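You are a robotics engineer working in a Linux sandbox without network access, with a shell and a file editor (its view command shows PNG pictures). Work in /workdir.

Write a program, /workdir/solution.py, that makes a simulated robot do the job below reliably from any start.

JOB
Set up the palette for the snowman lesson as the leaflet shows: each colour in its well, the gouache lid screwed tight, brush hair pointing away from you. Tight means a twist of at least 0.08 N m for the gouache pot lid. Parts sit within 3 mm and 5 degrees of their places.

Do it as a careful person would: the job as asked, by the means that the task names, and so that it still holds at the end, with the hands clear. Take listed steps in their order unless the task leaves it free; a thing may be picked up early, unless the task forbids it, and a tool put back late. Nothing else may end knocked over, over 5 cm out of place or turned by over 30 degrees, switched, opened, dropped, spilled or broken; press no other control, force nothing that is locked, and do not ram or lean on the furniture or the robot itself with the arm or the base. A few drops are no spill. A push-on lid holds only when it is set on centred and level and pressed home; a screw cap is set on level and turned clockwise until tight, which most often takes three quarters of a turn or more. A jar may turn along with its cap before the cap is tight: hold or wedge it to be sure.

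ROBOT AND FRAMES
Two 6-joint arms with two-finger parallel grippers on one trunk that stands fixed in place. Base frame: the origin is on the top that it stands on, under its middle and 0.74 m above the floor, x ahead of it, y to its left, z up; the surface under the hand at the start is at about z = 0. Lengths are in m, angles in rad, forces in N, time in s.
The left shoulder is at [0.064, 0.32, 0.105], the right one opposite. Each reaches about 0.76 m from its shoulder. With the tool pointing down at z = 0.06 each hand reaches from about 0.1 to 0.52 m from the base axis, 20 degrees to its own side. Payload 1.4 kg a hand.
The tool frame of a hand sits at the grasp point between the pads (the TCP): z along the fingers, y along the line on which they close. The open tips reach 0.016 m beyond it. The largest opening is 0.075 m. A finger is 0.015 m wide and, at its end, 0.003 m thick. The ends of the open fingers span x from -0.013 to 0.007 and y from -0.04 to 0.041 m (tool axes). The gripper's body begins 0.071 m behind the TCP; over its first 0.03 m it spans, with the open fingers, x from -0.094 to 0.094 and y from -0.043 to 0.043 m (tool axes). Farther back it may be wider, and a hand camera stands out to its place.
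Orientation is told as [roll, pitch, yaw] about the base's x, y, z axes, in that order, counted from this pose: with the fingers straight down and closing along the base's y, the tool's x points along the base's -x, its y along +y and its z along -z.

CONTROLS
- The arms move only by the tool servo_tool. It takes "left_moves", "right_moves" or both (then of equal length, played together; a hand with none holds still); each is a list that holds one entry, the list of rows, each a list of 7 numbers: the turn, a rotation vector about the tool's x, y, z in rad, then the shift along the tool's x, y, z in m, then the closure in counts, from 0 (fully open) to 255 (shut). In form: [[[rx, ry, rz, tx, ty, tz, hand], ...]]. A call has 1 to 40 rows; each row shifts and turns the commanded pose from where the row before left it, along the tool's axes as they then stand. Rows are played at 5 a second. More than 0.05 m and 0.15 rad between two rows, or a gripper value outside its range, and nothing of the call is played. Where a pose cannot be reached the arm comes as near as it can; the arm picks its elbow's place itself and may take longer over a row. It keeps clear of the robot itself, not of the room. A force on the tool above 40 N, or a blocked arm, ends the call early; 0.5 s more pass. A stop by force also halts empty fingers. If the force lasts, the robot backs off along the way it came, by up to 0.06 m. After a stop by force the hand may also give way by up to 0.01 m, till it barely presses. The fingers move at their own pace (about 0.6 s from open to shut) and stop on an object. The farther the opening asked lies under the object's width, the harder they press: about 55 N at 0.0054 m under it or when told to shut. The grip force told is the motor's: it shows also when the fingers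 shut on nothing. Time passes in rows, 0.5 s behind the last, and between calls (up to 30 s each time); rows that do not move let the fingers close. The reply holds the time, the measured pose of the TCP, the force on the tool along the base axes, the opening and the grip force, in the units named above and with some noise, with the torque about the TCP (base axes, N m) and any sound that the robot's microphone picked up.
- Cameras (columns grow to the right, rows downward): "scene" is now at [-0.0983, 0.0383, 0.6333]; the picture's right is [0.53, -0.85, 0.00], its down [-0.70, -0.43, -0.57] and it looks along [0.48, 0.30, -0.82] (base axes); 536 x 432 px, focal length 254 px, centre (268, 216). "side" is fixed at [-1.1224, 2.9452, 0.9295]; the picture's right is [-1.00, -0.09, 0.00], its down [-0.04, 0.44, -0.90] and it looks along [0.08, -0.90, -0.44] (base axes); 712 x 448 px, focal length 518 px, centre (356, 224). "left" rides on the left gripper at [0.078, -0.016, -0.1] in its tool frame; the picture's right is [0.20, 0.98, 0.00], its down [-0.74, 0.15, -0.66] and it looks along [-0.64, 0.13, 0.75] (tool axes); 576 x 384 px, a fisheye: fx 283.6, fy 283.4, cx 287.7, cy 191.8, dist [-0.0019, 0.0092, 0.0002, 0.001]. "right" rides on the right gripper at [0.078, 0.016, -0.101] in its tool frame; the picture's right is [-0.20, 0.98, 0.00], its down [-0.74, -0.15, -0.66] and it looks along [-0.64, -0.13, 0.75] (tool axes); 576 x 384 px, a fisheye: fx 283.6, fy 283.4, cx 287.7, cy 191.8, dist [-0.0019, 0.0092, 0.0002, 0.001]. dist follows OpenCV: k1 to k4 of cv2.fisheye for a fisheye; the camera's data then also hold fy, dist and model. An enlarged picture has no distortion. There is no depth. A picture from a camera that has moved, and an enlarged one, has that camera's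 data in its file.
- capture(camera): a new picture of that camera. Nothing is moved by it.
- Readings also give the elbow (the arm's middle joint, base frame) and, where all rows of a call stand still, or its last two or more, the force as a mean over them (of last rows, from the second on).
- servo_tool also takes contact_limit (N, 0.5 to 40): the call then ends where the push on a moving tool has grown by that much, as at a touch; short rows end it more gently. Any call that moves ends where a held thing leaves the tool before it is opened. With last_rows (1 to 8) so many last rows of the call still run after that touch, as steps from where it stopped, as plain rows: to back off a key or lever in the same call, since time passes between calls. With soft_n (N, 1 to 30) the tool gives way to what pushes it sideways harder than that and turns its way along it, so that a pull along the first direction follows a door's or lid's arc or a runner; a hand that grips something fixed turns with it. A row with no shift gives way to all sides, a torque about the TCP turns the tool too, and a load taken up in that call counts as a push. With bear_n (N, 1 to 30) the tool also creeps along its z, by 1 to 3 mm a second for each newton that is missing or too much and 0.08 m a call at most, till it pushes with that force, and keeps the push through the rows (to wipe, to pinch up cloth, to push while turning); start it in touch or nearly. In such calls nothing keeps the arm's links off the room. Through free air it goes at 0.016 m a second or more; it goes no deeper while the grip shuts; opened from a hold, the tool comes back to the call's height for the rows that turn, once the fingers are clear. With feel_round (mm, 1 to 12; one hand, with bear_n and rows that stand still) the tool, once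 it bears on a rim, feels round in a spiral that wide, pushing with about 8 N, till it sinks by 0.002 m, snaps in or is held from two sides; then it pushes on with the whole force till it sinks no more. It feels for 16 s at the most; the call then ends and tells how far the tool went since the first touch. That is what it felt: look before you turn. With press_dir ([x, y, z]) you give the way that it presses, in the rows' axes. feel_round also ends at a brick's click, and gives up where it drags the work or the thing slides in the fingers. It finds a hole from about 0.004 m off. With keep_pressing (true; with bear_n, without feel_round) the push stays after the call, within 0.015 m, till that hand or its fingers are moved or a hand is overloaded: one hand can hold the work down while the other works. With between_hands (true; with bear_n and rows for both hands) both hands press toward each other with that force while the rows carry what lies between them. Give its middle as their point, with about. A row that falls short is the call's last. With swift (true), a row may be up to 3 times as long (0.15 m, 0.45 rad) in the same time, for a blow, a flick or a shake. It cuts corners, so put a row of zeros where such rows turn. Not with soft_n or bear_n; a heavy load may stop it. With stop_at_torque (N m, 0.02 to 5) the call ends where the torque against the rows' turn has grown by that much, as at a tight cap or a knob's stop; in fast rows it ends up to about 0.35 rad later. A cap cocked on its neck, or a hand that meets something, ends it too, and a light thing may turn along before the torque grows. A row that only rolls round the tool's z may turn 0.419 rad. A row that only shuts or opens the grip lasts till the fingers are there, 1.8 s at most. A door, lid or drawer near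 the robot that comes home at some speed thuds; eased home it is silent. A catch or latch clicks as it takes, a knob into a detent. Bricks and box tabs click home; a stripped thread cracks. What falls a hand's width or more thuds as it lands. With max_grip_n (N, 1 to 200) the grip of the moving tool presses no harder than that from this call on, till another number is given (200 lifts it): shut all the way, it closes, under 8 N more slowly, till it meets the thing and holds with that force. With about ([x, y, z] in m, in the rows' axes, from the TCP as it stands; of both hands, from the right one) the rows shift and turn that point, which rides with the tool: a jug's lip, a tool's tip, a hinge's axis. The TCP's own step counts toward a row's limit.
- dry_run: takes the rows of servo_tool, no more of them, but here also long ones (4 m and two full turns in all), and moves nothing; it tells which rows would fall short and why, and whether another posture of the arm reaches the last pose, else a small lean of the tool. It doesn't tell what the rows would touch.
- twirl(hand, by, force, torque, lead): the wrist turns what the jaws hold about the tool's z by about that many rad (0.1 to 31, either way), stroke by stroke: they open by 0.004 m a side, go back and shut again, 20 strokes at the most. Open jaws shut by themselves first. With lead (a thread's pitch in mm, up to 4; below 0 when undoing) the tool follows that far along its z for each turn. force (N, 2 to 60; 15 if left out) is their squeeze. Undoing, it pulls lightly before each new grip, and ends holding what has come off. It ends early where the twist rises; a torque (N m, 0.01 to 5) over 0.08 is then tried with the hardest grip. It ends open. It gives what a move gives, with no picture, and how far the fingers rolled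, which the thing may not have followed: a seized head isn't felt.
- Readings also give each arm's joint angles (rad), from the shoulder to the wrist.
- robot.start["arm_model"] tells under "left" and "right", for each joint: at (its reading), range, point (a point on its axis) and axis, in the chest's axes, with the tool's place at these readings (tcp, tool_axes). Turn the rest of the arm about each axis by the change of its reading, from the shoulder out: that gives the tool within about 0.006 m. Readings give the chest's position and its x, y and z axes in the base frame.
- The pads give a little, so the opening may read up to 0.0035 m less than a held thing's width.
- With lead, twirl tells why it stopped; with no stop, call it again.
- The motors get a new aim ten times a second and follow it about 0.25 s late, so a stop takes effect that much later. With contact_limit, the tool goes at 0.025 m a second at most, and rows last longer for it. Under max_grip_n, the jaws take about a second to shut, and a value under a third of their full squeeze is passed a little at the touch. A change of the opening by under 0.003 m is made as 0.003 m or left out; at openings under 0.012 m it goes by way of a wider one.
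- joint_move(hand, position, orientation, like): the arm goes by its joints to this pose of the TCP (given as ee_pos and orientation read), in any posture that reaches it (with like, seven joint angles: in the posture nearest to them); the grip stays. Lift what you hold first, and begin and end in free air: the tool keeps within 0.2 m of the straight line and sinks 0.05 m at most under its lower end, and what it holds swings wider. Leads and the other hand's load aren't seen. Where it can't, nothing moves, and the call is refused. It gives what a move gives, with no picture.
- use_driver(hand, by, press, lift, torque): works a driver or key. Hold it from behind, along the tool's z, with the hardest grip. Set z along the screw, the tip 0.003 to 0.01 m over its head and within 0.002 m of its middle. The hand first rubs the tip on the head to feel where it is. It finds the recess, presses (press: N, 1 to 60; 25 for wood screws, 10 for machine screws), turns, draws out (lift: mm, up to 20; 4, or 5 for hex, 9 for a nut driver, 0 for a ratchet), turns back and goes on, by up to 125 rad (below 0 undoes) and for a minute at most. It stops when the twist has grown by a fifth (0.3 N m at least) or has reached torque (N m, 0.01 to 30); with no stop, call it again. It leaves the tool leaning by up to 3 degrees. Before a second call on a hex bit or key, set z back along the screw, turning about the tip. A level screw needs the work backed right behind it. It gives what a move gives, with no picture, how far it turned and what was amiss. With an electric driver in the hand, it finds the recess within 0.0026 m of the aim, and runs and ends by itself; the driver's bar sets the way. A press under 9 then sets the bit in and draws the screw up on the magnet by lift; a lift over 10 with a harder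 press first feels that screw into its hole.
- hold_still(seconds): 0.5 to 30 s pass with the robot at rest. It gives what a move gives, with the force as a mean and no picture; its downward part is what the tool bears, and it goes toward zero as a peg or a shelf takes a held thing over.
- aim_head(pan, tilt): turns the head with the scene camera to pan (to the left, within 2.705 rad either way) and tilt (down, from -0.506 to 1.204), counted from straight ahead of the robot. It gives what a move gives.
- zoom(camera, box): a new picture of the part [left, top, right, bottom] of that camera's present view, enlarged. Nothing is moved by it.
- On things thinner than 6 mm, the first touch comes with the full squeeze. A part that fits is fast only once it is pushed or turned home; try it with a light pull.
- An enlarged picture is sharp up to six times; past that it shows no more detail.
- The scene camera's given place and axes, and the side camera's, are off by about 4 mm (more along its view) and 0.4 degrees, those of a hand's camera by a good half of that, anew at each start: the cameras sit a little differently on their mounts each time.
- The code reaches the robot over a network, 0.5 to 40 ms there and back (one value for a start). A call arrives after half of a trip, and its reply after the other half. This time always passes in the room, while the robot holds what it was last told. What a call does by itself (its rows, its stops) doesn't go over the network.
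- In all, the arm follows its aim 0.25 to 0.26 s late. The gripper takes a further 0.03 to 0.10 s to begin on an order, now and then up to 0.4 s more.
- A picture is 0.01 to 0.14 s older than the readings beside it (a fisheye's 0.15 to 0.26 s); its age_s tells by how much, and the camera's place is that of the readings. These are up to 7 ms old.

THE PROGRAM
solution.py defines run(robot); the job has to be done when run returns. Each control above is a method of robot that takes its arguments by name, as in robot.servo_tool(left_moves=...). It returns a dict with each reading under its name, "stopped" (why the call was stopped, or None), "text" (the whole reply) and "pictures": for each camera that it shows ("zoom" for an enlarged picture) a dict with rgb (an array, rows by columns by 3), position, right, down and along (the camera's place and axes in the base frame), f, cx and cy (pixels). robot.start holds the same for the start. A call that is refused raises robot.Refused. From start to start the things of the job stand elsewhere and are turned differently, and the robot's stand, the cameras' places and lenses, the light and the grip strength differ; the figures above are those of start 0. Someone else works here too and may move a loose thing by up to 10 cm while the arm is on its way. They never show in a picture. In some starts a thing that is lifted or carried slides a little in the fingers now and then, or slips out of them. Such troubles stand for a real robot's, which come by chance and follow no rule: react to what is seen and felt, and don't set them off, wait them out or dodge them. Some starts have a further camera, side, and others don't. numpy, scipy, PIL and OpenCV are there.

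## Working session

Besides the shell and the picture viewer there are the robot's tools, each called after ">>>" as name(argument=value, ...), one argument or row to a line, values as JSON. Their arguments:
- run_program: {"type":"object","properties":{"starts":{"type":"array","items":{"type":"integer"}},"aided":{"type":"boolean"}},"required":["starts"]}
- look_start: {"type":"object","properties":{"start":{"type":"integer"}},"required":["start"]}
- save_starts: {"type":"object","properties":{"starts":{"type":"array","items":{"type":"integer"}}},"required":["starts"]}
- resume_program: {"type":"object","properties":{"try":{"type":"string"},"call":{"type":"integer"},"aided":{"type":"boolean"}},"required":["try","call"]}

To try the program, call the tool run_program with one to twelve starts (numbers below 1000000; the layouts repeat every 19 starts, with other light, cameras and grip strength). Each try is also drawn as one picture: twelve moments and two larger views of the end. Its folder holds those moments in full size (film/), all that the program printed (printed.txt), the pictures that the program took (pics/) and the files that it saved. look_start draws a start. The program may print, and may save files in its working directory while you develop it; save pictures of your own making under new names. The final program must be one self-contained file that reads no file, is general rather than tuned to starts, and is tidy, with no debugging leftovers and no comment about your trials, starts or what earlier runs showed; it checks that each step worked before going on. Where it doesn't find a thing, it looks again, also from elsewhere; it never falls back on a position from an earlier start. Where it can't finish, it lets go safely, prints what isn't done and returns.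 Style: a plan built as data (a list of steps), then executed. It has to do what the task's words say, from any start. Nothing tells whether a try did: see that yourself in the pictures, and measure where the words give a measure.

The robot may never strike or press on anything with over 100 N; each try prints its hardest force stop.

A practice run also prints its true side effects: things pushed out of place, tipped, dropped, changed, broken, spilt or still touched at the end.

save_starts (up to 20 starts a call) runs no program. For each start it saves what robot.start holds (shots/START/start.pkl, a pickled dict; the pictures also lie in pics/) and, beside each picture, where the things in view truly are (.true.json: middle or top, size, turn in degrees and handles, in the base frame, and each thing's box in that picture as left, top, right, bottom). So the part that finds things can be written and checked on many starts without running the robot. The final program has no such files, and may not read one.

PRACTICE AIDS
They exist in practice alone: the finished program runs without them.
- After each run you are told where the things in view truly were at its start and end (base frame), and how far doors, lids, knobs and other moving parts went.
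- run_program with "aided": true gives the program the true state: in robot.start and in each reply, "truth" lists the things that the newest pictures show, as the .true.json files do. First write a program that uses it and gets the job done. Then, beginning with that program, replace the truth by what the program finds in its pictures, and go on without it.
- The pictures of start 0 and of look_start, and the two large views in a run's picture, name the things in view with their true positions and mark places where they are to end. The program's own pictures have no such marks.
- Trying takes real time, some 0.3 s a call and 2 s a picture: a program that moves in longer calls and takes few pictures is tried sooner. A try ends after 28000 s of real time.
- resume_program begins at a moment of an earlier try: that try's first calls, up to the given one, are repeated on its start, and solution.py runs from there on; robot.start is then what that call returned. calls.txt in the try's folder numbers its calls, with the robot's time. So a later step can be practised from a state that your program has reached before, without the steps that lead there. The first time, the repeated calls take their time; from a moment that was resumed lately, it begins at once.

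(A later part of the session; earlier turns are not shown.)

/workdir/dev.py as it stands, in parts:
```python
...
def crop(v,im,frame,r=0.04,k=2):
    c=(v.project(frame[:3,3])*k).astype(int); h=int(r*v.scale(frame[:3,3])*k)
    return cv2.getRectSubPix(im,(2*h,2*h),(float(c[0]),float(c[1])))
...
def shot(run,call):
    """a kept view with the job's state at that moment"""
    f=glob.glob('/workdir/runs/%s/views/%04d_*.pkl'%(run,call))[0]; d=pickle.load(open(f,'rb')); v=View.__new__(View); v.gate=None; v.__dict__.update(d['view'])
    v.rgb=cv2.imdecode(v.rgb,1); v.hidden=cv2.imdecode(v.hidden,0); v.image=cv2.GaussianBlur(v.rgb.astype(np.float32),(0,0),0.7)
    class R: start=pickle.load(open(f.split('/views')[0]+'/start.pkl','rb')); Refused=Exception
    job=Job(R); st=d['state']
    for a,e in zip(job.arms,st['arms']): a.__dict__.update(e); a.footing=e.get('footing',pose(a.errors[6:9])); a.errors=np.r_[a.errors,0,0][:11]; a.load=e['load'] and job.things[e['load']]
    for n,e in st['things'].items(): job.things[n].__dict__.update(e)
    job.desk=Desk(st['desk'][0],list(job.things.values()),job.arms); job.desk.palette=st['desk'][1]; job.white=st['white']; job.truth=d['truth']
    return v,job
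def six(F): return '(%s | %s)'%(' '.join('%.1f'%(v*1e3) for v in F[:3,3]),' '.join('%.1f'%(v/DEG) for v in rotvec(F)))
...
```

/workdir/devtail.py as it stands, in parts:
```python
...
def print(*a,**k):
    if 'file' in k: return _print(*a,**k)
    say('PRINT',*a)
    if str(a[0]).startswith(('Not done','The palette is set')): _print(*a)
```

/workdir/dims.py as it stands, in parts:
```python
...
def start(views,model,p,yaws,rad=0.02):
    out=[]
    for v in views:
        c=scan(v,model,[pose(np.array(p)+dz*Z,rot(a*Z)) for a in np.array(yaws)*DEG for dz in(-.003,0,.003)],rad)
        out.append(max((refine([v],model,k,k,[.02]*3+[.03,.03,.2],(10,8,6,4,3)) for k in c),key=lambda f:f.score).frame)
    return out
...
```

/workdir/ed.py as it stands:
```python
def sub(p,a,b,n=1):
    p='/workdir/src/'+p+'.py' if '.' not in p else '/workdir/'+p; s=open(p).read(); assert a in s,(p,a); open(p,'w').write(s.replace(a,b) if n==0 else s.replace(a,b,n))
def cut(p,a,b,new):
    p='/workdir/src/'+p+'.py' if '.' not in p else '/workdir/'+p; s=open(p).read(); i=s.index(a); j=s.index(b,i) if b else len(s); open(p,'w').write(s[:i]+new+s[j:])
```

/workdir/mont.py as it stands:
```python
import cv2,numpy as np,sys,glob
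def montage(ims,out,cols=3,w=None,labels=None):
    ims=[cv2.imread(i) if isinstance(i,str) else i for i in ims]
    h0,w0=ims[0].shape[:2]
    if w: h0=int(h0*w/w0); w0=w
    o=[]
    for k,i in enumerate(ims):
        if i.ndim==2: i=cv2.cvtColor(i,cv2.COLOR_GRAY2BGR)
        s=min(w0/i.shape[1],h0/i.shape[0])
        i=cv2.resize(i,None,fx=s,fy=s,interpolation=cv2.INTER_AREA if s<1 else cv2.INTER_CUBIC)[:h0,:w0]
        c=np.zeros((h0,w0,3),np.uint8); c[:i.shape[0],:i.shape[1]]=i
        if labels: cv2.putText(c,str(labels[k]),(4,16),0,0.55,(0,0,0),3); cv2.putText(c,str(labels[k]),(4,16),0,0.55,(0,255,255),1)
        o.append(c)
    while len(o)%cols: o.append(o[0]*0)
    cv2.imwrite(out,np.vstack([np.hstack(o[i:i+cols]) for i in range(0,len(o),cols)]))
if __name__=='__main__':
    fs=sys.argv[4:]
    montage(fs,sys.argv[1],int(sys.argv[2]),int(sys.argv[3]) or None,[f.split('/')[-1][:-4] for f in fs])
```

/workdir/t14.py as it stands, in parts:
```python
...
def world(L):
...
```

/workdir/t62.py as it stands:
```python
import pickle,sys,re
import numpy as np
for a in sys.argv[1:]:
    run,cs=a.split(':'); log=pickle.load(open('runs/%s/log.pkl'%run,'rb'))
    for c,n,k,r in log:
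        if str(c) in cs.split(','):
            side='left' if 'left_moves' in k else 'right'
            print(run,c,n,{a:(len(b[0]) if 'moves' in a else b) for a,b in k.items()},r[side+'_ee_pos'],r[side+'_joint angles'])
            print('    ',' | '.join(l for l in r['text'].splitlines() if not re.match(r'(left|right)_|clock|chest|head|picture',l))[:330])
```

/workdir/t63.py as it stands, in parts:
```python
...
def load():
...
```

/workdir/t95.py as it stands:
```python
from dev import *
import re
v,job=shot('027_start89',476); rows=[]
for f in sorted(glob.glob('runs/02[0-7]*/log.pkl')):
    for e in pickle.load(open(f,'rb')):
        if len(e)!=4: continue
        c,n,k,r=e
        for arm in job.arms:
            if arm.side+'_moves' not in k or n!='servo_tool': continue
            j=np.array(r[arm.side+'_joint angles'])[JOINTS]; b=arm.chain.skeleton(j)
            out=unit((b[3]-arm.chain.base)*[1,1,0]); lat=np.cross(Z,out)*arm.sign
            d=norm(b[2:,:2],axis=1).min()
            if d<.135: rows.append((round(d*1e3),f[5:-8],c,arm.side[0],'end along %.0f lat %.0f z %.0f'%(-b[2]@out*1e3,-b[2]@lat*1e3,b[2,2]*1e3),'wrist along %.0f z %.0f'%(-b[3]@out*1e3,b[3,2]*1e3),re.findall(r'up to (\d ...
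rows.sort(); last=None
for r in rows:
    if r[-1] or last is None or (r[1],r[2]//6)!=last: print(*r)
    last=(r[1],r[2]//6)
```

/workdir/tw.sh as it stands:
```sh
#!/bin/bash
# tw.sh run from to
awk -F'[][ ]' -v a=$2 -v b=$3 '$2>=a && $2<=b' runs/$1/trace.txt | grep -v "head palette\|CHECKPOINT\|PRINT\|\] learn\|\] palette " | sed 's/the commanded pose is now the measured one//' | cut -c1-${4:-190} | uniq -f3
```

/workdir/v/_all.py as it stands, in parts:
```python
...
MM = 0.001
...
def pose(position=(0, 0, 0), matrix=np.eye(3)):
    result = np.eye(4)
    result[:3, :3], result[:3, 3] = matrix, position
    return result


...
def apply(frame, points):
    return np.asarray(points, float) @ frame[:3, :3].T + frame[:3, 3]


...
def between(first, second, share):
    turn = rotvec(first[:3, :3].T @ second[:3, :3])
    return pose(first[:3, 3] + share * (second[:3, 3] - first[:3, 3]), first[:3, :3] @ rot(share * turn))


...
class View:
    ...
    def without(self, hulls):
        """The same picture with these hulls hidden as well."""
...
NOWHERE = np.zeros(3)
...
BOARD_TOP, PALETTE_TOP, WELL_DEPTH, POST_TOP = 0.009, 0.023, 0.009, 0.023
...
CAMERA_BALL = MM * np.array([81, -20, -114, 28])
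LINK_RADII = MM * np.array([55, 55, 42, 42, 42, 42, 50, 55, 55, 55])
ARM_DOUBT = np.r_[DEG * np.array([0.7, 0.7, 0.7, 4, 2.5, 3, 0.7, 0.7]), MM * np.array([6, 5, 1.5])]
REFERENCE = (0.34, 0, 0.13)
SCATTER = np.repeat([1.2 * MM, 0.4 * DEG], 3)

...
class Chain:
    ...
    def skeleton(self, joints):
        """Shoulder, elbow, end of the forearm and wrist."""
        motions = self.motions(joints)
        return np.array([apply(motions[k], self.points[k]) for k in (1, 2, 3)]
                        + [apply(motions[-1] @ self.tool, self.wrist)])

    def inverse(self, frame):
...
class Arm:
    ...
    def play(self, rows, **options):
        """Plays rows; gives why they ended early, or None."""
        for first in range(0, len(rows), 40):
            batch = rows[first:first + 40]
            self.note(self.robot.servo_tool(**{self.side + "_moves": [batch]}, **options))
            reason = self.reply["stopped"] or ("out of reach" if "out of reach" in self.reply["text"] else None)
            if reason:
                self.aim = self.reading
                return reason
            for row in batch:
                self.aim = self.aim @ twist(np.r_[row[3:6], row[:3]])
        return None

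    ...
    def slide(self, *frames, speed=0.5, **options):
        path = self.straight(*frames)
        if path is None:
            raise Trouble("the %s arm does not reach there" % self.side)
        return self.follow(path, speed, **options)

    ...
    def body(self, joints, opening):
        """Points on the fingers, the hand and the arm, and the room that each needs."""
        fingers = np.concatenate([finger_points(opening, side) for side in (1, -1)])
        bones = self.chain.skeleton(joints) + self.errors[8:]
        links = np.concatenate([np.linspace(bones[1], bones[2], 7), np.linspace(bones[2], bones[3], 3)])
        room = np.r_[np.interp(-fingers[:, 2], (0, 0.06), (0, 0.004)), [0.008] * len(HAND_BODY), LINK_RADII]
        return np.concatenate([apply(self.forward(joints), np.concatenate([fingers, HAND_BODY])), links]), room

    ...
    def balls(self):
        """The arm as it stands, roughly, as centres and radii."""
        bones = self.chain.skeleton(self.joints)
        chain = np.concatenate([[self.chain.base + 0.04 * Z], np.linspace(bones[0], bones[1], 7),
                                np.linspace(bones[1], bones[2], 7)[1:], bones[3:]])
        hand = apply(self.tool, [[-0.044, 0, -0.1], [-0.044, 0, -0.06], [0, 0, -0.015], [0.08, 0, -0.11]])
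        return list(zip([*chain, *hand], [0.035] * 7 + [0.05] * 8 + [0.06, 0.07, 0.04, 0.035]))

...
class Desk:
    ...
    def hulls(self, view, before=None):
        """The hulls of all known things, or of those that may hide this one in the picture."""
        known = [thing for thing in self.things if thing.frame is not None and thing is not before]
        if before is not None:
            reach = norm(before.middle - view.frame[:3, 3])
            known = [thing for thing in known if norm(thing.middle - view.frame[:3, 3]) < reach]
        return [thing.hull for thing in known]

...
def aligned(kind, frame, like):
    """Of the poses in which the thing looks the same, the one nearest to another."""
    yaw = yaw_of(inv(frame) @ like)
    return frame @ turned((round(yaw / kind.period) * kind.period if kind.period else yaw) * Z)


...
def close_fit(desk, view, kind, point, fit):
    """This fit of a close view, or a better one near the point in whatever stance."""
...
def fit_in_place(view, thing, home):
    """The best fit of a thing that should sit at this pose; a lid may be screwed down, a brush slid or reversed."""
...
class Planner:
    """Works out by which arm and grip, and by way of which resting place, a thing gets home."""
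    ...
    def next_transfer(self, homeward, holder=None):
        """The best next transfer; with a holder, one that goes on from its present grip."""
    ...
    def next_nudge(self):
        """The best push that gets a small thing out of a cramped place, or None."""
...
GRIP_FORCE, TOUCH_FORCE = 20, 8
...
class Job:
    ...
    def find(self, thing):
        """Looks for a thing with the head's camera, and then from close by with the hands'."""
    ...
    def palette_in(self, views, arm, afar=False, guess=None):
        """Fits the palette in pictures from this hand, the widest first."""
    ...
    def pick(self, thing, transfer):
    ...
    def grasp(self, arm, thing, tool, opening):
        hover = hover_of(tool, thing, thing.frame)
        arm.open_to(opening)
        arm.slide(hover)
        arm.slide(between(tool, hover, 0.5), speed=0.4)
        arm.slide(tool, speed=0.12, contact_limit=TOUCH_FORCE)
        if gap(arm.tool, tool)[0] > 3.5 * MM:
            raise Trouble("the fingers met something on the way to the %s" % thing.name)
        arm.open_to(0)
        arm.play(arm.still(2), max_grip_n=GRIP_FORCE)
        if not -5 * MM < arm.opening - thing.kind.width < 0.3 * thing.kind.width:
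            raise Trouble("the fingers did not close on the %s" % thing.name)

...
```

```bash
cd /workdir && OMP_NUM_THREADS=1 python t95.py > v/o.txt; grep -v "\[\]" v/o.txt; echo; awk '{ if ($7>55 && $9>-50 && $9<50) print }' v/o.txt | head -24; OMP_NUM_THREADS=1 python t62.py 025_start89:448,449,450,451,452 | cut -c1-330
```

```text
94 025_start89 451 r end along 87 lat 34 z 328 wrist along 111 z 258 ['32']
97 027_start89 480 r end along 96 lat -15 z 343 wrist along 105 z 269 ['10']
100 027_start89 475 r end along 98 lat -21 z 325 wrist along 104 z 251 ['14']
100 027_start89 477 r end along 99 lat -16 z 324 wrist along 105 z 250 ['17']
101 027_start89 479 r end along 100 lat -14 z 277 wrist along 109 z 204 ['32']
102 027_start89 478 r end along 101 lat -15 z 315 wrist along 107 z 241 ['40']

90 020_start14 364 l end along 85 lat -30 z 331 wrist along 97 z 258 []
91 020_start14 370 l end along 86 lat -30 z 331 wrist along 98 z 258 []
94 025_start89 451 r end along 87 lat 34 z 328 wrist along 111 z 258 ['32']
95 020_start14 361 l end along 89 lat -33 z 310 wrist along 101 z 237 []
95 020_start14 367 l end along 89 lat -34 z 310 wrist along 101 z 237 []
96 025_start89 417 r end along 95 lat 16 z 335 wrist along 111 z 263 []
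96 025_start89 845 r end along 96 lat 6 z 310 wrist along 122 z 241 []
97 020_start14 362 l end along 91 lat -34 z 302 wrist along 103 z 229 []
97 020_start14 368 l end along 91 lat -35 z 302 wrist along 103 z 229 []
97 022_start8 1265 r end along 128 lat -34 z 232 wrist along 91 z 168 []
97 027_start89 480 r end along 96 lat -15 z 343 wrist along 105 z 269 ['10']
98 022_start8 1263 r end along 128 lat -34 z 270 wrist along 92 z 206 []
98 022_start8 1266 r end along 128 lat -33 z 233 wrist along 92 z 168 []
98 025_start89 843 r end along 98 lat 3 z 310 wrist along 124 z 241 []
99 023_start59 396 l end along 96 lat -40 z 329 wrist along 91 z 256 []
100 025_start89 414 r end along 98 lat 19 z 314 wrist along 114 z 242 []
100 027_start89 475 r end along 98 lat -21 z 325 wrist along 104 z 251 ['14']
100 027_start89 477 r end along 99 lat -16 z 324 wrist along 105 z 250 ['17']
101 022_start8 1261 r end along 128 lat -5 z 298 wrist along 101 z 229 []
101 027_start89 479 r end along 100 lat -14 z 277 wrist along 109 z 204 ['32']
102 027_start89 478 r end along 101 lat -15 z 315 wrist along 107 z 241 ['40']
103 022_start8 1267 r end along 133 lat -2 z 254 wrist along 103 z 186 []
103 025_start89 415 r end along 101 lat 20 z 298 wrist along 117 z 226 []
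104 025_start89 846 r end along 102 lat 20 z 286 wrist along 128 z 216 []
025_start89 448 servo_tool {'right_moves': 30} [0.0341, -0.1899, 0.1011] [1.958, -0.159, 0.0, 2.164, 1.475, 1.829, 0.625]
     right hand out of reach, approached as far as the arm can: row 28 (row 28: the arm would meet the robot's body; short by 0.011 m and 0.07 rad) | right joints allow a turn about the tool's z of: [0.698, 0.0]
025_start89 449 servo_tool {'right_moves': 3} [0.0333, -0.1882, 0.1028] [1.958, -0.155, 0.0, 2.154, 1.48, 1.829, 0.625]
     right hand out of reach, approached as far as the arm can: row 1 (row 1: the arm would meet the robot's body; short by 0.004 m and 0.0 rad) | right joints allow a turn about the tool's z of: [0.698, 0.0]
025_start89 450 servo_tool {'right_moves': 25} [0.0332, -0.1881, 0.1029] [1.958, -0.155, 0.0, 2.154, 1.48, 1.829, 0.625]
     right hand out of reach, approached as far as the arm can: row 1 (row 1: the arm would meet the robot's body; short by 0.005 m and 0.035 rad) | right joints allow a turn about the tool's z of: [0.698, 0.0]
025_start89 451 servo_tool {'right_moves': 24} [0.0433, -0.1946, 0.1105] [1.881, -0.201, 0.0, 2.155, 1.51, 1.812, 0.581]
     right joints allow a turn about the tool's z of: [0.524, -1.745] | the right forearm leant on something, up to 32 N | stops so far: 1 | stopped in row 3 (right hand): the arm was blocked; the commanded pose is now the measured one
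025_start89 452 servo_tool {'left_moves': 13} [-0.2483, 0.6407, 0.1749] [-2.306, 0.391, 0.0, 1.213, 0.969, 1.573, 0.009]
     left joints allow a turn about the tool's z of: [2.094, -2.094] | stops so far: 1
```

```bash
cd /workdir && cat > e37.py <<'E'
from ed import *
sub('d_arm','LINK_RADII = MM * np.array([55, 55, 42, 42, 42, 42, 50, 55, 55, 55])','LINK_RADII = MM * np.array([55, 55, 42, 42, 42, 42, 50, 55, 55, 55, 38])')
sub('d_arm','''        """Shoulder, elbow, end of the forearm and wrist."""
        motions = self.motions(joints)
        return np.array([apply(motions[k], self.points[k]) for k in (1, 2, 3)]
                        + [apply(motions[-1] @ self.tool, self.wrist)])
''','''        """Shoulder, elbow, end of the forearm, wrist, and the motor that stands out from the wrist."""
        motions = self.motions(joints)
        wrist = apply(motions[-1] @ self.tool, self.wrist)
        return np.array([apply(motions[k], self.points[k]) for k in (1, 2, 3)]
                        + [wrist, wrist + 0.05 * self.signs[4] * motions[3][:3, :3] @ self.axes[4]])
''')
sub('d_arm','np.linspace(bones[2], bones[3], 3)])','np.linspace(bones[2], bones[3], 3), bones[4:]])')
sub('d_arm','np.linspace(bones[1], bones[2], 7)[1:], bones[3:]])','np.linspace(bones[1], bones[2], 7)[1:], bones[3:4]])')
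sub('d_arm','''            reason = self.reply["stopped"] or ("out of reach" if "out of reach" in self.reply["text"] else None)
''','''            reason = self.reply["stopped"] or next((words for words in HITCHES if words in self.reply["text"]), None)
''')
sub('d_arm','''SCATTER = ''','''HITCHES = ("out of reach", "leant on something")
SCATTER = ''')
sub('i_job','''        arm.slide(hover)
        arm.slide(between(tool, hover, 0.5), speed=0.4)
        arm.slide(tool, speed=0.12, contact_limit=TOUCH_FORCE)
''','''        if not (arm.slide(hover) or arm.slide(between(tool, hover, 0.5), speed=0.4)):
            arm.slide(tool, speed=0.12, contact_limit=TOUCH_FORCE)
''')
E
python e37.py; export OMP_NUM_THREADS=1; python - <<'E'
from dev import *
v,job=shot('027_start89',476)
for arm in job.arms: print((arm.chain.skeleton(arm.joints)*1e3).round())
E
time python t14.py | cut -c1-330
```

```text
[[ 65. 319. 105.]
 [ 57. 289. 367.]
 [120. 530. 409.]
 [124. 545. 336.]
 [136. 592. 347.]]
[[  58. -280.  105.]
 [  66. -342.  362.]
 [  33.  -95.  325.]
 [  34. -100.  251.]
 [  27.  -51.  247.]]
0 0 leaf:l0/0 lemo:l30/30>l0/0 oran:l0/0 ochr:l10/10 turq:l20/20 coba:l0/0 viol:l0/0 grey:l10/10 sien:l0/0 red:l0/0 rose:l0/0* blac:l30/30>l0/0 dish:l0/0 pot:l24/40>l0/0 dipp:r20/20>l0/0 teal:l10/10 redb:l20/20 23s
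1 0 leaf:l0/0 lemo:l30/30>l0/0 oran:l0/0 ochr:l10/10 turq:l20/20 coba:l0/0 viol:l0/0 grey:l10/10 sien:l0/0 red:l0/0 rose:l0/0 blac:l37/40*!2.0~>l0/0 dish:l0/0 pot:l0/0 dipp:l20/20 teal:l10/10 redb:l20/20 13s
2 -0.4 leaf:l20/20 lemo:l10/10 oran:r0/0 ochr:l0/0 turq:l10/10>r0/0 coba:l0/0>r0/0 viol:l0/0>r0/0 grey:l28/40>r0/0 sien:l10/10 red:l0/0 rose:r0/0 blac:l4/20>r0/0 dish:r0/0 pot:r20/20 dipp:r10/10 teal:r10/10 redb:r0/0 14s
3 -0.4 leaf:l20/20 lemo:l10/10 oran:l10/10 ochr:l0/0 turq:l12/20>r0/0 coba:l0/0>r0/0 viol:r10/10 grey:l10/10>r0/0 sien:r0/0 red:l10/10 rose:r0/0 blac:l0/0>r0/0 dish:r0/0 pot:r17/10*!1.9 dipp:r0/0 teal:r10/10 redb:r0/0 16s
4 0 leaf:l0/0 lemo:l40/40>l0/0 oran:l0/0 ochr:l0/0 turq:l20/20 coba:l0/0 viol:l0/0 grey:l20/20 sien:l0/0 red:l0/0 rose:l0/0 blac:l20/20 dish:l0/0 pot:l0/0 dipp:l0/0 teal:l10/10 redb:l20/20 6s
5 -0.5 leaf:r0/0 lemo:l0/0>r0/0 oran:r0/0 ochr:r10/10 turq:l4/20>r0/0 coba:r0/0 viol:r0/0 grey:l10/10>r0/0 sien:r20/20 red:l20/20>r0/0 rose:r0/0 blac:l0/0>r0/0 dish:r0/0 pot:r10/10 dipp:r10/10 teal:r0/0 redb:r0/0 15s
6 0 leaf:l20/20 lemo:l0/0 oran:l0/0* ochr:l40/40>l0/0 turq:l20/20 coba:l0/0 viol:l0/0 grey:l20/20 sien:l0/0 red:l30/30>l0/0 rose:l0/0 blac:l20/20 dish:l0/0 pot:l0/0 dipp:l20/20 teal:l10/10 redb:l20/20 10s
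7 -0.1 leaf:l0/0 lemo:l30/30>l0/0 oran:l0/0 ochr:l10/10 turq:l0/0 coba:l0/0 viol:l0/0 grey:l10/10 sien:l0/0 red:l0/0 rose:l4/30*!2.0>l0/0 blac:l10/10 dish:l10/10 pot:l19/0 dipp:r10/10 teal:l40/40 redb:r0/0>l0/0 13s
8 -0.4 leaf:l20/20 lemo:l22/40>r0/0 oran:r0/0 ochr:l0/0 turq:l8/10*>r0/0 coba:l3/20*!1.8>r0/0 viol:r0/0 grey:l5/20>r0/0 sien:l10/10 red:l0/0 rose:r0/0 blac:l0/0>r0/0 dish:r0/0 pot:r0/0 dipp:r10/10 teal:r10/10 redb:r0/0 18s
9 -0.1 leaf:l0/0 lemo:l20/20 oran:l0/0 ochr:l10/10 turq:l23/40>l0/0 coba:l10/10 viol:l4/20* grey:l10/10 sien:l0/0 red:l0/0 rose:l0/0 blac:l0/0 dish:l10/10 pot:l0/0 dipp:r10/10 teal:l40/40 redb:r0/0>l0/0 14s
10 -0.5 leaf:r0/0 lemo:l0/0>r0/0 oran:r0/0 ochr:l23/0 turq:l20/20>r0/0 coba:r20/20 viol:r10/10 grey:l23/40>r0/0 sien:r20/20 red:l10/10>r0/0 rose:r0/0 blac:l0/0>r0/0 dish:r0/0 pot:r0/0 dipp:r0/0 teal:r0/0 redb:r0/0 16s
11 -0.4 leaf:l20/20 lemo:l10/10 oran:l0/0 ochr:l30/40>r0/0 turq:l0/0>r0/0 coba:r30/30>r0/0 viol:l0/0>r0/0 grey:l0/0>r0/0 sien:l10/10 red:l0/0 rose:r0/0 blac:l5/20>r0/0 dish:r0/0 pot:l0/0>r0/0 dipp:r0/0 teal:r10/10 redb:r0/0 20s
12 -0.5 leaf:r20/20 lemo:l21/40>r0/0 oran:r0/0 ochr:r10/10 turq:l20/20>r0/0 coba:r0/0 viol:r20/20 grey:l0/0>r0/0 sien:r0/0 red:l10/10>r0/0 rose:r0/0 blac:l0/0>r0/0 dish:r0/0 pot:r0/0 dipp:r0/0 teal:r0/0 redb:r0/0 14s
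13 -0.6 leaf:r0/0 lemo:l10/10>r0/0 oran:r0/0 ochr:r10/10 turq:l10/10>r0/0 coba:r0/0 viol:r0/0 grey:l20/20>r0/0 sien:r0/0 red:r0/0 rose:NONE blac:l0/0>r0/0 dish:r0/0 pot:r0/0 dipp:r10/10 teal:r10/10 redb:r20/20 18s
14 -0.4 leaf:l20/20 lemo:l17/0*>r0/0 oran:r0/0 ochr:l0/0 turq:l10/10>r0/0 coba:r0/0 viol:r0/0 grey:l0/0>r0/0 sien:l10/10 red:l0/0 rose:r0/0 blac:l0/0>r0/0 dish:r0/0 pot:NONE dipp:r0/0 teal:r10/10 redb:r0/0 21s
15 -0.35 leaf:l13/20*!1.6>l10/10 lemo:l10/10 oran:l0/0 ochr:l0/0 turq:l26/40>r10/10 coba:r10/10 viol:l0/0>r0/0 grey:l0/0>r0/0 sien:l0/0 red:l10/10 rose:l10/0* blac:l20/20 dish:r10/10 pot:r10/10 dipp:r0/0 teal:r20/20 redb:r10/10 16s
16 -0.5 leaf:r0/0 lemo:l3/20>r0/0 oran:r0/0 ochr:l0/0 turq:l22/40>r0/0 coba:r0/0 viol:r16/0 grey:l21/40>r0/0 sien:r20/20 red:r20/20 rose:r21/0 blac:l0/0>r0/0 dish:r0/0 pot:r0/0 dipp:r20/20 teal:r0/0 redb:r0/0 10s
17 -0.4 leaf:l20/20 lemo:l10/10 oran:r0/0 ochr:l0/0 turq:l0/0>r0/0 coba:l0/0>r0/0 viol:r0/0 grey:l0/0>r0/0 sien:l10/10 red:l0/0 rose:l20/20 blac:l0/0>r0/0 dish:r0/0 pot:r0/0 dipp:r0/0 teal:r10/10 redb:r0/0 15s
18 -0.5 leaf:r0/0 lemo:r20/20 oran:r0/0 ochr:l0/0 turq:l0/0>r0/0 coba:r0/0 viol:r0/0 grey:l0/0>r0/0 sien:r10/10 red:l10/30>r0/0 rose:r0/0 blac:l10/10>r0/0 dish:r0/0 pot:r0/0 dipp:r0/0 teal:r0/0 redb:r0/0 14s
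real	4m45.345s
user	4m45.102s
sys	0m0.064s
```

```bash
cd /workdir && export OMP_NUM_THREADS=1; grep -n "gouache pot" runs/025_start71/trace.txt | head -14 | cut -c1-170; cat > t96.py <<'E'
# picks and nudges for a thing of a layout under several error draws
from t14 import *
L,name=int(sys.argv[1]),sys.argv[2]
for draw in [None]+['025_start%d'%s for s in (89,73,74,75,88,71)]+['023_start%d'%s for s in (59,61,67,70)]:
    d=world(L); shift=NOWHERE
    if draw:
        st=pickle.load(open(sorted(glob.glob('/workdir/runs/%s/states/*.pkl'%draw))[-1],'rb'))
        for a,e in zip(d.arms,st['arms']): a.errors,a.footing=e['errors'],e['footing']
        shift=st['desk'][0][:3,3]-[.35,round((st['desk'][0][1,3]-.285)/.05)*.05+.285,PALETTE_TOP]
    d.origin=d.palette=pose(shift)@d.palette
    for t in d.things:
        if t.name==name: break
        t.frame=d.palette@t.home
    t.frame=pose(shift)@t.frame
    tr=Planner(d,t).next_transfer(True); n=Planner(d,t).next_nudge()
    print(draw,tr and '%s %.1f'%(tr.arm.side,tr.pick.cost),n and (n.arm.side,'%.2f'%n.cost,(n.shift*1e3).round(),'x',n.start[:3,0].round(2),'z',n.start[:3,2].round(2)))
E
python t96.py 14 pot
```

```text
248:[351 622s 1060] plan gouache pot left cost 3.5 slant 27/10 open 62 home False skew 27 to (138.1 4.9 0.0 | 0.0 0.0 180.0)
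249:[354 642s 1079] examine gouache pot moved [-1.8  1.2  1.2] 1.6 deg tilt 1.2 z -0.4 score 0.72 
252:[359 651s 1089] TROUBLE in pick : the gouache pot has slipped out of the fingers
253:[359 651s 1089] PRINT put the gouache pot in its place: the gouache pot has slipped out of the fingers
256:[374 666s 1127] plan gouache pot left cost 2.9 slant 9/10 open 64 home False skew 24 to (138.1 -25.1 0.0 | 0.0 0.0 180.0)
257:[378 697s 1156] examine gouache pot moved [ 1.5 -0.3  2.1] 2.3 deg tilt 0.8 z 1.2 score 0.79 
259:[381 701s 1159] TROUBLE in grasp : the fingers met something on the way to the gouache pot
260:[381 701s 1159] PRINT put the gouache pot in its place: the fingers met something on the way to the gouache pot
261:[382 702s 1176] plan gouache pot right cost 3.4 slant 25/10 open 72 home True skew 27 to (293.1 -272.1 14.0 | 0.0 0.0 90.0)
262:[385 725s 1199] examine gouache pot moved [-3.4  2.7  2.2] 1.1 deg tilt 1.1 z 3.4 score 0.75 
263:[385 725s 1213] plan gouache pot right cost 4.0 slant 27/10 open 68 home True skew 24 to (293.1 -272.1 14.0 | 0.0 0.0 90.0)
265:[390 746s 1230] picked gouache pot w 37.9 16.4
267:[391 746s 1234] plan gouache pot right cost 0.6 slant 26/16 open 38 home True skew 0 to (293.1 -272.1 14.0 | 0.0 0.0 -0.0)
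276:[403 768s 1276] CONFIRMED gouache pot 0.81 (-0.5 0.8 0.5 | 0.3 0.4 0.1) 
None None ('left', '0.52', array([-52.,   0.,   0.]), 'x', array([0.82, 0.48, 0.31]), 'z', array([ 0.27,  0.15, -0.95]))
025_start89 None ('left', '0.47', array([72.,  0.,  0.]), 'x', array([-0.82,  0.48,  0.31]), 'z', array([-0.27,  0.15, -0.95]))
025_start73 None ('left', '0.61', array([72.,  0.,  0.]), 'x', array([ 1., -0.,  0.]), 'z', array([ 0.  ,  0.31, -0.95]))
025_start74 None ('right', '0.49', array([-52.,   0.,   0.]), 'x', array([-1.,  0.,  0.]), 'z', array([ 0.  ,  0.31, -0.95]))
025_start75 None ('left', '0.47', array([72.,  0.,  0.]), 'x', array([-0.82,  0.48,  0.31]), 'z', array([-0.27,  0.15, -0.95]))
025_start88 None ('left', '0.47', array([72.,  0.,  0.]), 'x', array([-0.82,  0.48,  0.31]), 'z', array([-0.27,  0.15, -0.95]))
025_start71 None ('left', '0.35', array([-52.,   0.,   0.]), 'x', array([0.82, 0.48, 0.31]), 'z', array([ 0.27,  0.15, -0.95]))
023_start59 None ('left', '0.50', array([72.,  0.,  0.]), 'x', array([-0.82,  0.48,  0.31]), 'z', array([-0.27,  0.15, -0.95]))
023_start61 None ('left', '0.50', array([-49.,  18.,   0.]), 'x', array([0.94, 0.17, 0.31]), 'z', array([ 0.3 ,  0.05, -0.95]))
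023_start67 None ('left', '0.47', array([72.,  0.,  0.]), 'x', array([-0.82,  0.48,  0.31]), 'z', array([-0.27,  0.15, -0.95]))
023_start70 None ('left', '0.61', array([72.,  0.,  0.]), 'x', array([ 1., -0.,  0.]), 'z', array([ 0.  ,  0.31, -0.95]))
```

```bash
cd /workdir && ./tw.sh 025_start75 204 358 | grep -v "miss \|head palette\|PRINT" | cut -c1-170; echo; ./tw.sh 025_start73 118 132 | cut -c1-170; echo; ./tw.sh 025_start88 470 500 | grep -v "miss \|head palette\|PRINT" | cut -c1-170; grep -n "palette 0" runs/025_start88/trace.txt | awk -F'[[ ]' '$2>=476 && $2<=500' | cut -c1-120
```

```text
[204 362s 695] examine grey pan moved [ 0.9 -0.1 -0.5] 0.9 deg tilt 0.7 z 9.2 score 0.92 
[209 370s 710]    STOPPED stopped in row 5 (left hand): the held thing left the tool; 
[209 370s 710] TROUBLE in pick : the grey pan has slipped out of the fingers
[249 424s 826] surveyed; missing [] doubtful ['grey pan'] tilted [('grey pan', 90), ('red pan', 23)]
[249 424s 833] plan grey pan left cost 11.4 slant 40/20 open 41 home False skew 0 to (132.4 32.7 23.5 | 98.4 56.8 39.8)
[252 466s 874] examine grey pan moved [-1.5  1.9  3.8] 3.1 deg tilt 88.6 z 17.4 score 0.93 
[252 466s 876] plan grey pan None
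[252 466s 877] TROUBLE in advance : no hand gets at the grey pan
[266 480s 964] surveyed; missing [] doubtful ['grey pan'] tilted [('grey pan', 24), ('red pan', 23)]
[267 480s 992] plan grey pan None
[267 480s 992] TROUBLE in advance : no hand gets at the grey pan
[278 480s 1051] surveyed; missing ['grey pan'] doubtful [] tilted [('red pan', 23)]
[315 592s 1178] surveyed; missing [] doubtful ['grey pan'] tilted [('grey pan', 90), ('red pan', 23)]
[315 592s 1194] plan grey pan left cost 10.1 slant 20/0 open 41 home False skew 0 to (106.3 -11.6 23.5 | 34.9 130.4 91.3)
[318 636s 1241] examine grey pan moved [0.3 0.8 0.8] 4.1 deg tilt 86.8 z 15.6 score 0.91 
[318 636s 1257] plan grey pan left cost 10.8 slant 13/10 open 41 home False skew 0 to (106.3 -11.6 23.5 | 34.9 130.4 91.3)
[323 656s 1273] picked grey pan w 33.6 16.3
[325 659s 1282] load 0.54/0.70 change (tool axes) [-1.2 -0.2 -2.1] [ 2.  -1.5 -0.1] y -0.4 w 33.6 
[331 670s 1299] plan grey pan left cost 3.1 slant 30/40 open 50 home False skew 0 to (143.2 30.8 5.8 | 19.5 -5.2 -29.7)
[333 674s 1304] examine grey pan moved [-4.7 -8.3  0.1] 0.8 deg tilt 90.0 z 17.1 score 0.76 
[338 683s 1315] picked grey pan w 33.6 16.7
[340 689s 1326] load 0.84/0.80 change (tool axes) [ 0.5  1.1 -0.6] [-0.5 -0.9  0.3] y 1.1 w 33.6 
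[346 700s 1341] plan grey pan right cost 0.0 slant 0/0 open 50 home True skew 0 to (424.7 -313.4 14.0 | 0.0 0.0 -89.8)
[349 710s 1352] examine grey pan moved [2.6 9.2 3.8] 1.2 deg tilt 1.2 z 3.8 score 0.95 
[354 718s 1361]    STOPPED stopped in row 5 (right hand): the held thing left the tool; 
[354 718s 1361] TROUBLE in pick : the grey pan has slipped out of the fingers

[119 214s 472]    miss [-0.4  0.4  0.2] [ 0.3 -0.1  0.2] F [0.6, -1.0, -1.3]  
[120 214s 474] load 0.82/0.71 change (tool axes) [-0.1 -0.8  0.4] [1.2 0.  0.9] y -0.8 w 33.5 
[121 216s 476]    miss [ 0.9 -0.3  0.3] [ 0.   0.2 -0.1] F [0.2, -0.9, -1.3]  
[122 218s 479]    miss [0.3 0.2 1. ] [-0.1 -0.  -0.1] F [-0.2, -1.8, 3.5]  
[126 222s 484] NOT CONFIRMED ochre pan 0.71 (4.9 4.3 14.0 | 3.6 17.6 -1.2) 
[126 222s 484] TROUBLE in advance : the ochre pan does not sit in its place
[127 223s 486] plan ochre pan right cost 0.7 slant 8/10 open 50 home True skew 0 to (280.0 -123.5 14.0 | 0.0 0.0 90.6)
[130 236s 499] examine ochre pan moved [-13.9  -1.5  -2.8] 19.3 deg tilt 1.4 z 24.7 score 0.74 
[132 238s 502] CONFIRMED ochre pan 0.79 (-0.4 -0.5 0.8 | -0.5 -0.9 0.5) 
[132 238s 502] STEP put the ochre pan in its place done
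[132 238s 504] plan turquoise pan left cost 1.6 slant 20/40 open 50 home False skew 0 to (110.7 -0.2 0.0 | 0.0 0.0 0.0)

[470 861s 1394] examine dipper moved [ 1.5 -2.5  3.6] 0.3 deg tilt 0.4 z 11.8 score 0.76 
[475 869s 1403] picked dipper w 49.2 16.5
[477 871s 1410] load 0.26/0.88 change (tool axes) [-0.1 -0.6 -0.1] [-0.1 -0.3  0. ] y -0.7 w 49.2 
[478 871s 1414] TROUBLE in line_up : the palette is not where it was seen
[491 881s 1468] surveyed; missing [] doubtful [] tilted []
[493 881s 1504] load 0.35/0.75 change (tool axes) [-0.3  0.8  0.5] [ 0. -0. -0.] y 0.1 w 49.2 
[493 881s 1504] plan dipper right cost 0.3 slant 31/10 open 49 home True skew 0 to (396.3 -364.3 14.0 | 0.0 0.0 0.0)
[495 919s 1516] load 0.30/0.87 change (tool axes) [-0.1 -0.7  0.3] [-0.1 -0.5  0. ] y -0.7 w 49.2 
[499 923s 1527] load 0.31/0.92 change (tool axes) [ 0.5 -0.4 -0.8] [ 0.4  0.4 -0.1] y -0.8 w 49.2 
300:[478 871s 1414] palette 0.45 seen 0.08 (1.5 -1.2 -0.1 | -0.1 -0.2 -0.1)
301:[478 871s 1414] palette 0.46 seen 0.09 (0.1 -2.2 -0.2 | 0.4 -1.0 0.5)
310:[496 919s 1519] palette 0.79 seen 0.08 (0.7 -1.4 0.3 | -0.0 -0.2 -0.2)
```

```bash
cd /workdir && export OMP_NUM_THREADS=1; sed -n 1,104p src/f_finding.py; sed -n 125,258p src/f_finding.py
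```

```text
# ------------------------------------------------------------ finding things

Sighting = namedtuple("Sighting", "kind frame score colour")
LEVEL, TIPPED, FALLEN, INVERTED = (0,), (20 * DEG,), (45 * DEG, 65 * DEG, 90 * DEG), (np.pi,)
STANDING = (0, 12 * DEG, 24 * DEG)
LOOSE, FLAT = [0.03, 0.03, 0.005, 0.15, 0.15, 0.3], [0.03, 0.03, 0.001, 0.01, 0.01, 0.3]
PLAY, BRUSH_PLAY = np.repeat([3 * MM, 5 * DEG], 3), np.r_[MM * np.array([1.2, 0.5, 1]), DEG * np.array([1, 1.5, 0.7])]
# How a thing may have slipped between the pads: forward and deeper in mm; pitched and askew in degrees.
SLIPS = [(range(-12, 13, 4), range(-9, 7, 3), range(-10, 31, 5)),
         ((-5, 0, 5), (-4, 0, 4), range(-8, 17, 8), range(-16, 17, 8)),
         (range(-12, 13, 4), range(-9, 7, 3), range(-30, -14, 5))]
BRUSH_SLIPS = [(range(-9, 10, 3), (0,), (0,)), ((0,), (0, 3, 6), range(-30, 31, 3))]
CLOSE_UP = (10, 7, 5, 3, 2, 2)
SURE, LIKELY = 0.78, 0.58
CLEAR, DOUBTFUL = 0.56, 0.42


def is_long(kind):
    return kind.half[0] > 0.05


def is_brush(kind):
    return kind is WASH_BRUSH or kind is ROUND_BRUSH


def falls_of(kind):
    """The stances in which a thing is looked for after a fall."""
    return [] if is_long(kind) else [FALLEN] + [INVERTED] * (kind is PAN)


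def has_fallen(frame):
    return bool(tilt_of(frame) > 35 * DEG)


def stances(kind, tilts):
    """Rotations to try: level, or tipped by these angles over one of its edges; by less over a far end."""
    step = min(10 * DEG, 0.009 / kind.half[0]) if kind.period else 30 * DEG
    turns = []
    for tilt in tilts:
        span, axes = 2 * np.pi if tilt % np.pi else kind.period, [X]
        if tilt and is_long(kind):
            axes = [0.4 * Y, -0.4 * Y] + [X, -X] * (kind is DISH)
        turns += [rot(yaw * Z) @ rot(tilt * axis) for axis in axes
                  for yaw in np.linspace(0, span, max(1, round(span / step)), False)]
    return turns


def resting(desk, kind, point, turn):
    """The pose with this rotation in which a thing would rest over this point."""
    corners = (CUBE * [*kind.half, kind.height / 2]) @ turn.T
    lowest = corners[corners[:, 2] < corners[:, 2].min() + 1 * MM].mean(0)
    middle = np.r_[point[:2], desk.ground(point + lowest) - lowest[2]]
    if is_brush(kind) and abs(turn[0, 0]) > 0.95:
        middle[2] = desk.rest_level(point) or middle[2]
    return pose(middle - turn[:, 2] * kind.height / 2, turn)


def aligned(kind, frame, like):
    """Of the poses in which the thing looks the same, the one nearest to another."""
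    yaw = yaw_of(inv(frame) @ like)
    return frame @ turned((round(yaw / kind.period) * kind.period if kind.period else yaw) * Z)


def above(model, level):
    """A model without the edges that are sunk in a well."""
    def edges(eye):
        samples = model(eye)
        return samples[samples[:, 0, 2] > level]
    return edges


def merit(fit):
    """A fit's score, less for what was hidden and for an unlikely stance."""
    return fit.score * min(1, fit.seen + 0.4) - 0.05 * has_fallen(fit.frame)


def best_fit(fits, frame):
    return max(fits, key=merit, default=Fit(frame, 0.0, 0.0, None))


def pinpoint(view, model, guesses, radius, reaches=(5, 4, 3, 2, 2), spread=LOOSE):
    """The best fit near these guesses."""
    matches = scan(view, model, guesses, radius)[:5]
    return best_fit([refine([view], model, frame, frame, spread, reaches) for _, frame in matches], guesses[0])


def locate(desk, view, kind, point, radius, tilts, reaches=(5, 4, 3, 2, 2)):
    """The best fit near this point, in one of these stances. A brush is too thin to tell its depth: it lies flat."""
    guesses = [resting(desk, kind, point, turn) for turn in stances(kind, tilts)]
    spread = FLAT if is_brush(kind) and tilts == LEVEL else LOOSE
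    return vetted(desk, view, pinpoint(view, kind.edges, guesses, radius, reaches, spread))


def vetted(desk, view, fit):
    """The plain underside of a pan has to be white. It tells little of its distance, so it is put on the ground."""
    if tilt_of(fit.frame) < 165 * DEG:
        return fit
    middle = middle_of(PAN, fit.frame)
    on_ground = view.on_level(view.project(middle), desk.ground(middle) + PAN.height / 2)
    face, rim = (colours_at(view, fit.frame, points).min(1) for points in (SPOTS, PAN_RIM * [1, 1, 0]))
    white = np.median(face) > 0.8 * np.percentile(rim, 70)
    return fit._replace(frame=pose(on_ground - middle) @ fit.frame, score=fit.score * white)


def fit_in_hand(view, thing, guess, pad):
    """The fit of a thing between the pads, where it may have slid or swung, or be held crookedly."""
    model, brush = thing.kind.edges, is_brush(thing.kind)
    play = BRUSH_PLAY if brush else PLAY

    def slipped(frame, forward, deeper, pitches, skews=(0,)):
        return [pad @ pose(MM * np.array([x, 0, z]), rot(DEG * np.array(turn))) @ inv(pad) @ frame
                for x, z, *turn in grid(forward, deeper, skews, pitches, skews)]

    def best_from(starts, reaches):
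        return best_fit([refine([view], model, start, start, play, reaches) for start in starts], guess)

    def support(fit):
        """A pose counts for less if it explains fewer edges than the expected one, or lies far from it."""
        shown, expected = (view.shows(imaged(view, model, frame)[1]).sum() + 1 for frame in (fit.frame, guess))
        return (fit.score - 0.35) * min(shown / expected, 1) - np.dot(gap(fit.frame, guess), (4, 0.1))

    def polished(fit):
        if brush or fit.score > SURE:
            return fit
        other = best_from(slipped(fit.frame, (-1.5, 0, 1.5), (-1.5, 0, 1.5), (-3, 3)), (4, 3, 2, 2))
        return other if other.score > fit.score + 0.025 else fit

    fit = polished(best_from([guess], (12, 8, 5, 3, 2, 2)))
    for slips in BRUSH_SLIPS if brush else SLIPS:
        if fit.score < SURE:
            starts = slipped(guess, *slips)
            other = polished(best_from(starts, CLOSE_UP) if brush else pinpoint(view, model, starts, 2.5 * MM, CLOSE_UP, play))
            fit = other if support(other) > support(fit) + 0.04 else fit
    return fit


def is_home(thing, frame, home, leniency=1.0):
    depth = np.clip(home[2, 3] - frame[2, 3], 0, thing.sink)
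    shift, turn = gap(aligned(thing.kind, raised(frame, depth), home), home)
    return shift < leniency * (2.1 if is_brush(thing.kind) else 2.5) * MM and turn < leniency * 4 * DEG


def find_palette(view, guesses, radius):
    return pinpoint(view, palette_edges, guesses, radius, (8, 5, 4, 3, 2, 2), [0.03, 0.03, 0.008, 0.05, 0.05, 0.1])


def white_of(view, palette):
    """The palette's colour in this picture."""
    pixels = view.project(apply(palette, grid(np.linspace(-0.04, 0.04, 9), (0.056, 0.112, -0.122), (0,))))
    return np.percentile(sample(view.image, pixels[None])[0], 60, axis=0)


def colours_at(view, frame, points):
    values = sample(view.image, view.project(apply(frame, points))[None])[0]
    return np.where(values > 235, (values / view.white).max(1, keepdims=True), values / view.white)


def colour_of(view, kind, frame):
    """The thing's colour, where it has no glare. A pan's white rim or wall tells how deep in shade it lies."""
    eye, spots, whites = apply(inv(frame), view.frame[:3, 3]), kind.swatch, None
    if kind is PAN and unit(eye)[2] < 0.35:
        side = max(SIDES, key=lambda side: eye @ side)
        strip = 0.017 * side + SPOTS[:, :1] * np.cross(Z, side) + 0.2 * SPOTS[:, 1:2] * Z
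        spots, whites = strip + 0.014 * Z, strip + 0.005 * Z
    elif kind is PAN and view.scale(frame[:3, 3]) > 2200:
        whites = PAN_RIM
    light = 1 if whites is None else np.clip(np.percentile(colours_at(view, frame, whites).mean(1), 70) / 1.1, 0.4, 1)
    colours = colours_at(view, frame, spots)
    return np.median(colours[np.argsort(colours.min(1))[:len(colours) // 2]], 0) / light


def mismatch(thing, colour):
    """How unlike the thing's colour this one is, allowing for shade and glare; about 1 is the limit."""
    seen, known = colour + 0.1, thing.colour + 0.1
    shade, glare = np.log(seen.max() / known.max()), 1 - known / known.max()
    difference = seen / seen.max() - known / known.max()
    tint = difference @ np.linalg.solve(0.12 ** 2 * np.eye(3) + 0.4 ** 2 * np.outer(glare, glare), difference)
    return np.sqrt(tint + (shade / (0.8 if shade < 0 or thing.kind is not PAN else 0.4)) ** 2)


def sweep(desk, views, thing, tilts):
    """All that looks like this kind of thing in these pictures."""
    kind, fallen = thing.kind, tilts in (FALLEN, INVERTED)
    turns, matches, sightings = stances(kind, tilts), [], []
    for view in views:
        pitch = 0.13 * view.focal[0]
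        cells = grid(*(np.arange(size % pitch / 2, size, pitch) for size in view.size))
        for point in view.on_level(cells, 0.02):
            if desk.covers(point, 0.05) and view.scale(point) > 600:
                guesses = [resting(desk, kind, point, turn) for turn in turns]
                matches += [(score, middle_of(kind, frame), view)
                            for score, frame in scan(view, kind.edges, guesses, 0.6 * pitch / view.scale(point), 3)[:40]
                            if score > 0.66]
    spots = [other.middle for other in desk.lying() if other.placed or fallen and not other.doubtful]
    for _, point, view in sorted(matches, key=lambda match: -match[0]):
        for ground in (BOARD_TOP, PALETTE_TOP) * is_brush(kind):
            in_rests = view.on_level(view.project(point), ground + BRUSH_AXIS)
            point = in_rests if desk.rest_level(in_rests) == ground + BRUSH_AXIS else point
        if len(sightings) < (24 if kind is PAN else 8 + 8 * fallen) and desk.covers(point) and all(
                norm((point - spot)[:2]) > 0.02 for spot in spots):
            spots.append(point)
            fit = locate(desk, view, kind, point, 0.016, tilts if fallen or is_long(kind) else STANDING)
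            sightings.append(Sighting(kind, fit.frame, merit(fit), colour_of(view, kind, fit.frame)))
    return sightings


def claim(desk, sightings):
    """Gives the loose things the sightings that suit them best; returns those that were clearly seen.

    A doubtful sighting counts only for a thing of which nothing better is known. A fallen thing shows little colour."""
    loose = [thing for thing in desk.things if not thing.placed and all(arm.load is not thing for arm in desk.arms)]

    def quality(thing, sighting):
        if thing.kind is not sighting.kind or any(
                norm(middle_of(thing.kind, sighting.frame) - spot) < 0.015 for spot in thing.refuted):
            return 0.0
        unlike = mismatch(thing, sighting.colour) * (0.5 if has_fallen(sighting.frame) else 1)
        value = sighting.score - unlike / 4
        return value if value > DOUBTFUL and unlike < 1.2 else 0.0

    kept, taken = [], [thing.middle for thing in desk.things if thing.placed]
    for sighting in sorted(sightings, key=lambda sighting: -max(quality(thing, sighting) for thing in desk.things)):
        middle = middle_of(sighting.kind, sighting.frame)
        if any(quality(thing, sighting) for thing in loose) and all(norm(middle - spot) > 0.025 for spot in taken):
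            kept.append(sighting)
            taken.append(middle)
    table = np.array([[quality(thing, sighting) for sighting in kept] for thing in loose]).reshape(len(loose), len(kept))
    clear = []
    for row, column in zip(*linear_sum_assignment(np.maximum(table - DOUBTFUL, 0), maximize=True)):
        thing, frame, value = loose[row], kept[column].frame, table[row, column]
        unknown = thing.frame is None or thing.doubtful
        if value > CLEAR:
            clear.append(thing)
        if value > DOUBTFUL and unknown or value > CLEAR and norm(thing.middle - middle_of(thing.kind, frame)) > 0.012:
            thing.frame, thing.doubtful = frame, value <= CLEAR or has_fallen(frame)
    return clear
```

```bash
cd /workdir && export OMP_NUM_THREADS=1; cat > t97.py <<'E'
from dev import *
import re,os
ims=[]
for f in sorted(glob.glob('runs/02[3-7]*/trace.txt')):
    run=f.split('/')[1]
    for l in open(f):
        m=re.match(r'\[(\d+) .*NOT CONFIRMED ([a-z ]+) ([\d.]+) (.*)',l)
        if not m: continue
        view,job=shot(run,int(m[1])); thing=job.things[m[2]]; desk=job.desk; kind=thing.kind
        arm=job.arms['right' in glob.glob('runs/%s/views/%04d_*'%(run,int(m[1])))[0]]
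        view.frame=desk.palette@inv(job.palette_in([view],arm).frame)@view.frame
        view=view.without(desk.hulls(view,thing)); home=aligned(kind,desk.palette@thing.home,thing.frame)
        a=fit_in_place(view,thing,home); b=close_fit(desk,view,kind,thing.middle,a)
        print(run,m[1],m[2],'in place %.2f/%.2f'%(a.score,a.seen),six(inv(home)@a.frame),'free %.2f/%.2f'%(b.score,b.seen),six(inv(home)@aligned(kind,b.frame,home)),m[4][m[4].find('TRUE'):] if 'TRUE' in m[4] else '')
        ims.append(cv2.resize(crop(view,draw(view,kind.edges,b.frame),home,.05),(300,300)))
while len(ims)%4: ims.append(ims[0]*0)
cv2.imwrite('v/a.png',np.vstack([np.hstack(ims[i:i+4]) for i in range(0,len(ims),4)]))
E
python t97.py | cut -c1-220
```

```text
023_start59 558 round brush in place 0.84/1.00 (4.7 -0.0 0.1 | 0.0 -0.1 0.6) free 0.84/1.00 (4.7 -0.0 0.1 | 0.0 -0.1 0.6) 
023_start59 562 round brush in place 0.88/1.00 (5.3 0.2 0.1 | 0.0 -0.0 0.6) free 0.88/1.00 (5.3 0.2 0.1 | 0.0 -0.0 0.6) 
023_start61 440 round brush in place 0.86/1.00 (2.4 -0.1 -0.0 | 0.0 0.0 0.3) free 0.86/1.00 (2.4 -0.1 -0.0 | 0.0 0.0 0.3) 
023_start61 443 round brush in place 0.88/1.00 (3.1 -0.5 0.1 | -0.0 -0.0 0.5) free 0.88/1.00 (3.1 -0.5 0.1 | -0.0 -0.0 0.5) 
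023_start66 288 rose pan in place 0.75/1.00 (0.9 0.6 -0.1 | 2.1 -0.1 0.5) free 0.84/0.96 (-0.1 2.1 2.6 | 0.4 1.4 -0.1) TRUE rel home [0. 0. 0.] yaw -90.0 tilt 0
023_start67 430 dipper in place 0.35/1.00 (-0.7 -0.5 -0.6 | -0.3 0.4 0.0) free 0.54/1.00 (-1.3 -2.8 5.9 | -2.5 2.6 0.0) TRUE rel home [0. 0. 2.] yaw 97.0 tilt 4
023_start69 471 round brush in place 0.84/1.00 (4.3 -0.4 0.1 | 0.0 -0.1 0.3) free 0.84/1.00 (4.3 -0.4 0.1 | 0.0 -0.1 0.3) 
023_start69 474 round brush in place 0.85/1.00 (4.3 -0.2 0.1 | 0.0 -0.1 0.4) free 0.85/1.00 (4.3 -0.2 0.1 | 0.0 -0.1 0.4) 
025_start73 126 ochre pan in place 0.72/1.00 (0.3 0.2 0.5 | 0.0 -0.4 0.5) free 0.72/1.00 (0.3 0.2 0.5 | 0.0 -0.4 0.5) 
025_start73 481 wash brush in place 0.80/1.00 (-2.1 0.6 0.1 | -0.0 -0.0 -0.1) free 0.80/1.00 (-2.1 0.6 0.1 | -0.0 -0.0 -0.1) 
025_start73 484 wash brush in place 0.80/1.00 (-2.2 0.8 0.1 | -0.0 -0.0 -0.1) free 0.80/1.00 (-2.2 0.8 0.1 | -0.0 -0.0 -0.1) 
025_start89 577 dipper in place 0.83/1.00 (2.2 -1.0 -1.3 | 0.2 -0.3 0.0) free 0.83/1.00 (2.2 -1.0 -1.3 | 0.2 -0.3 -0.0) 
```

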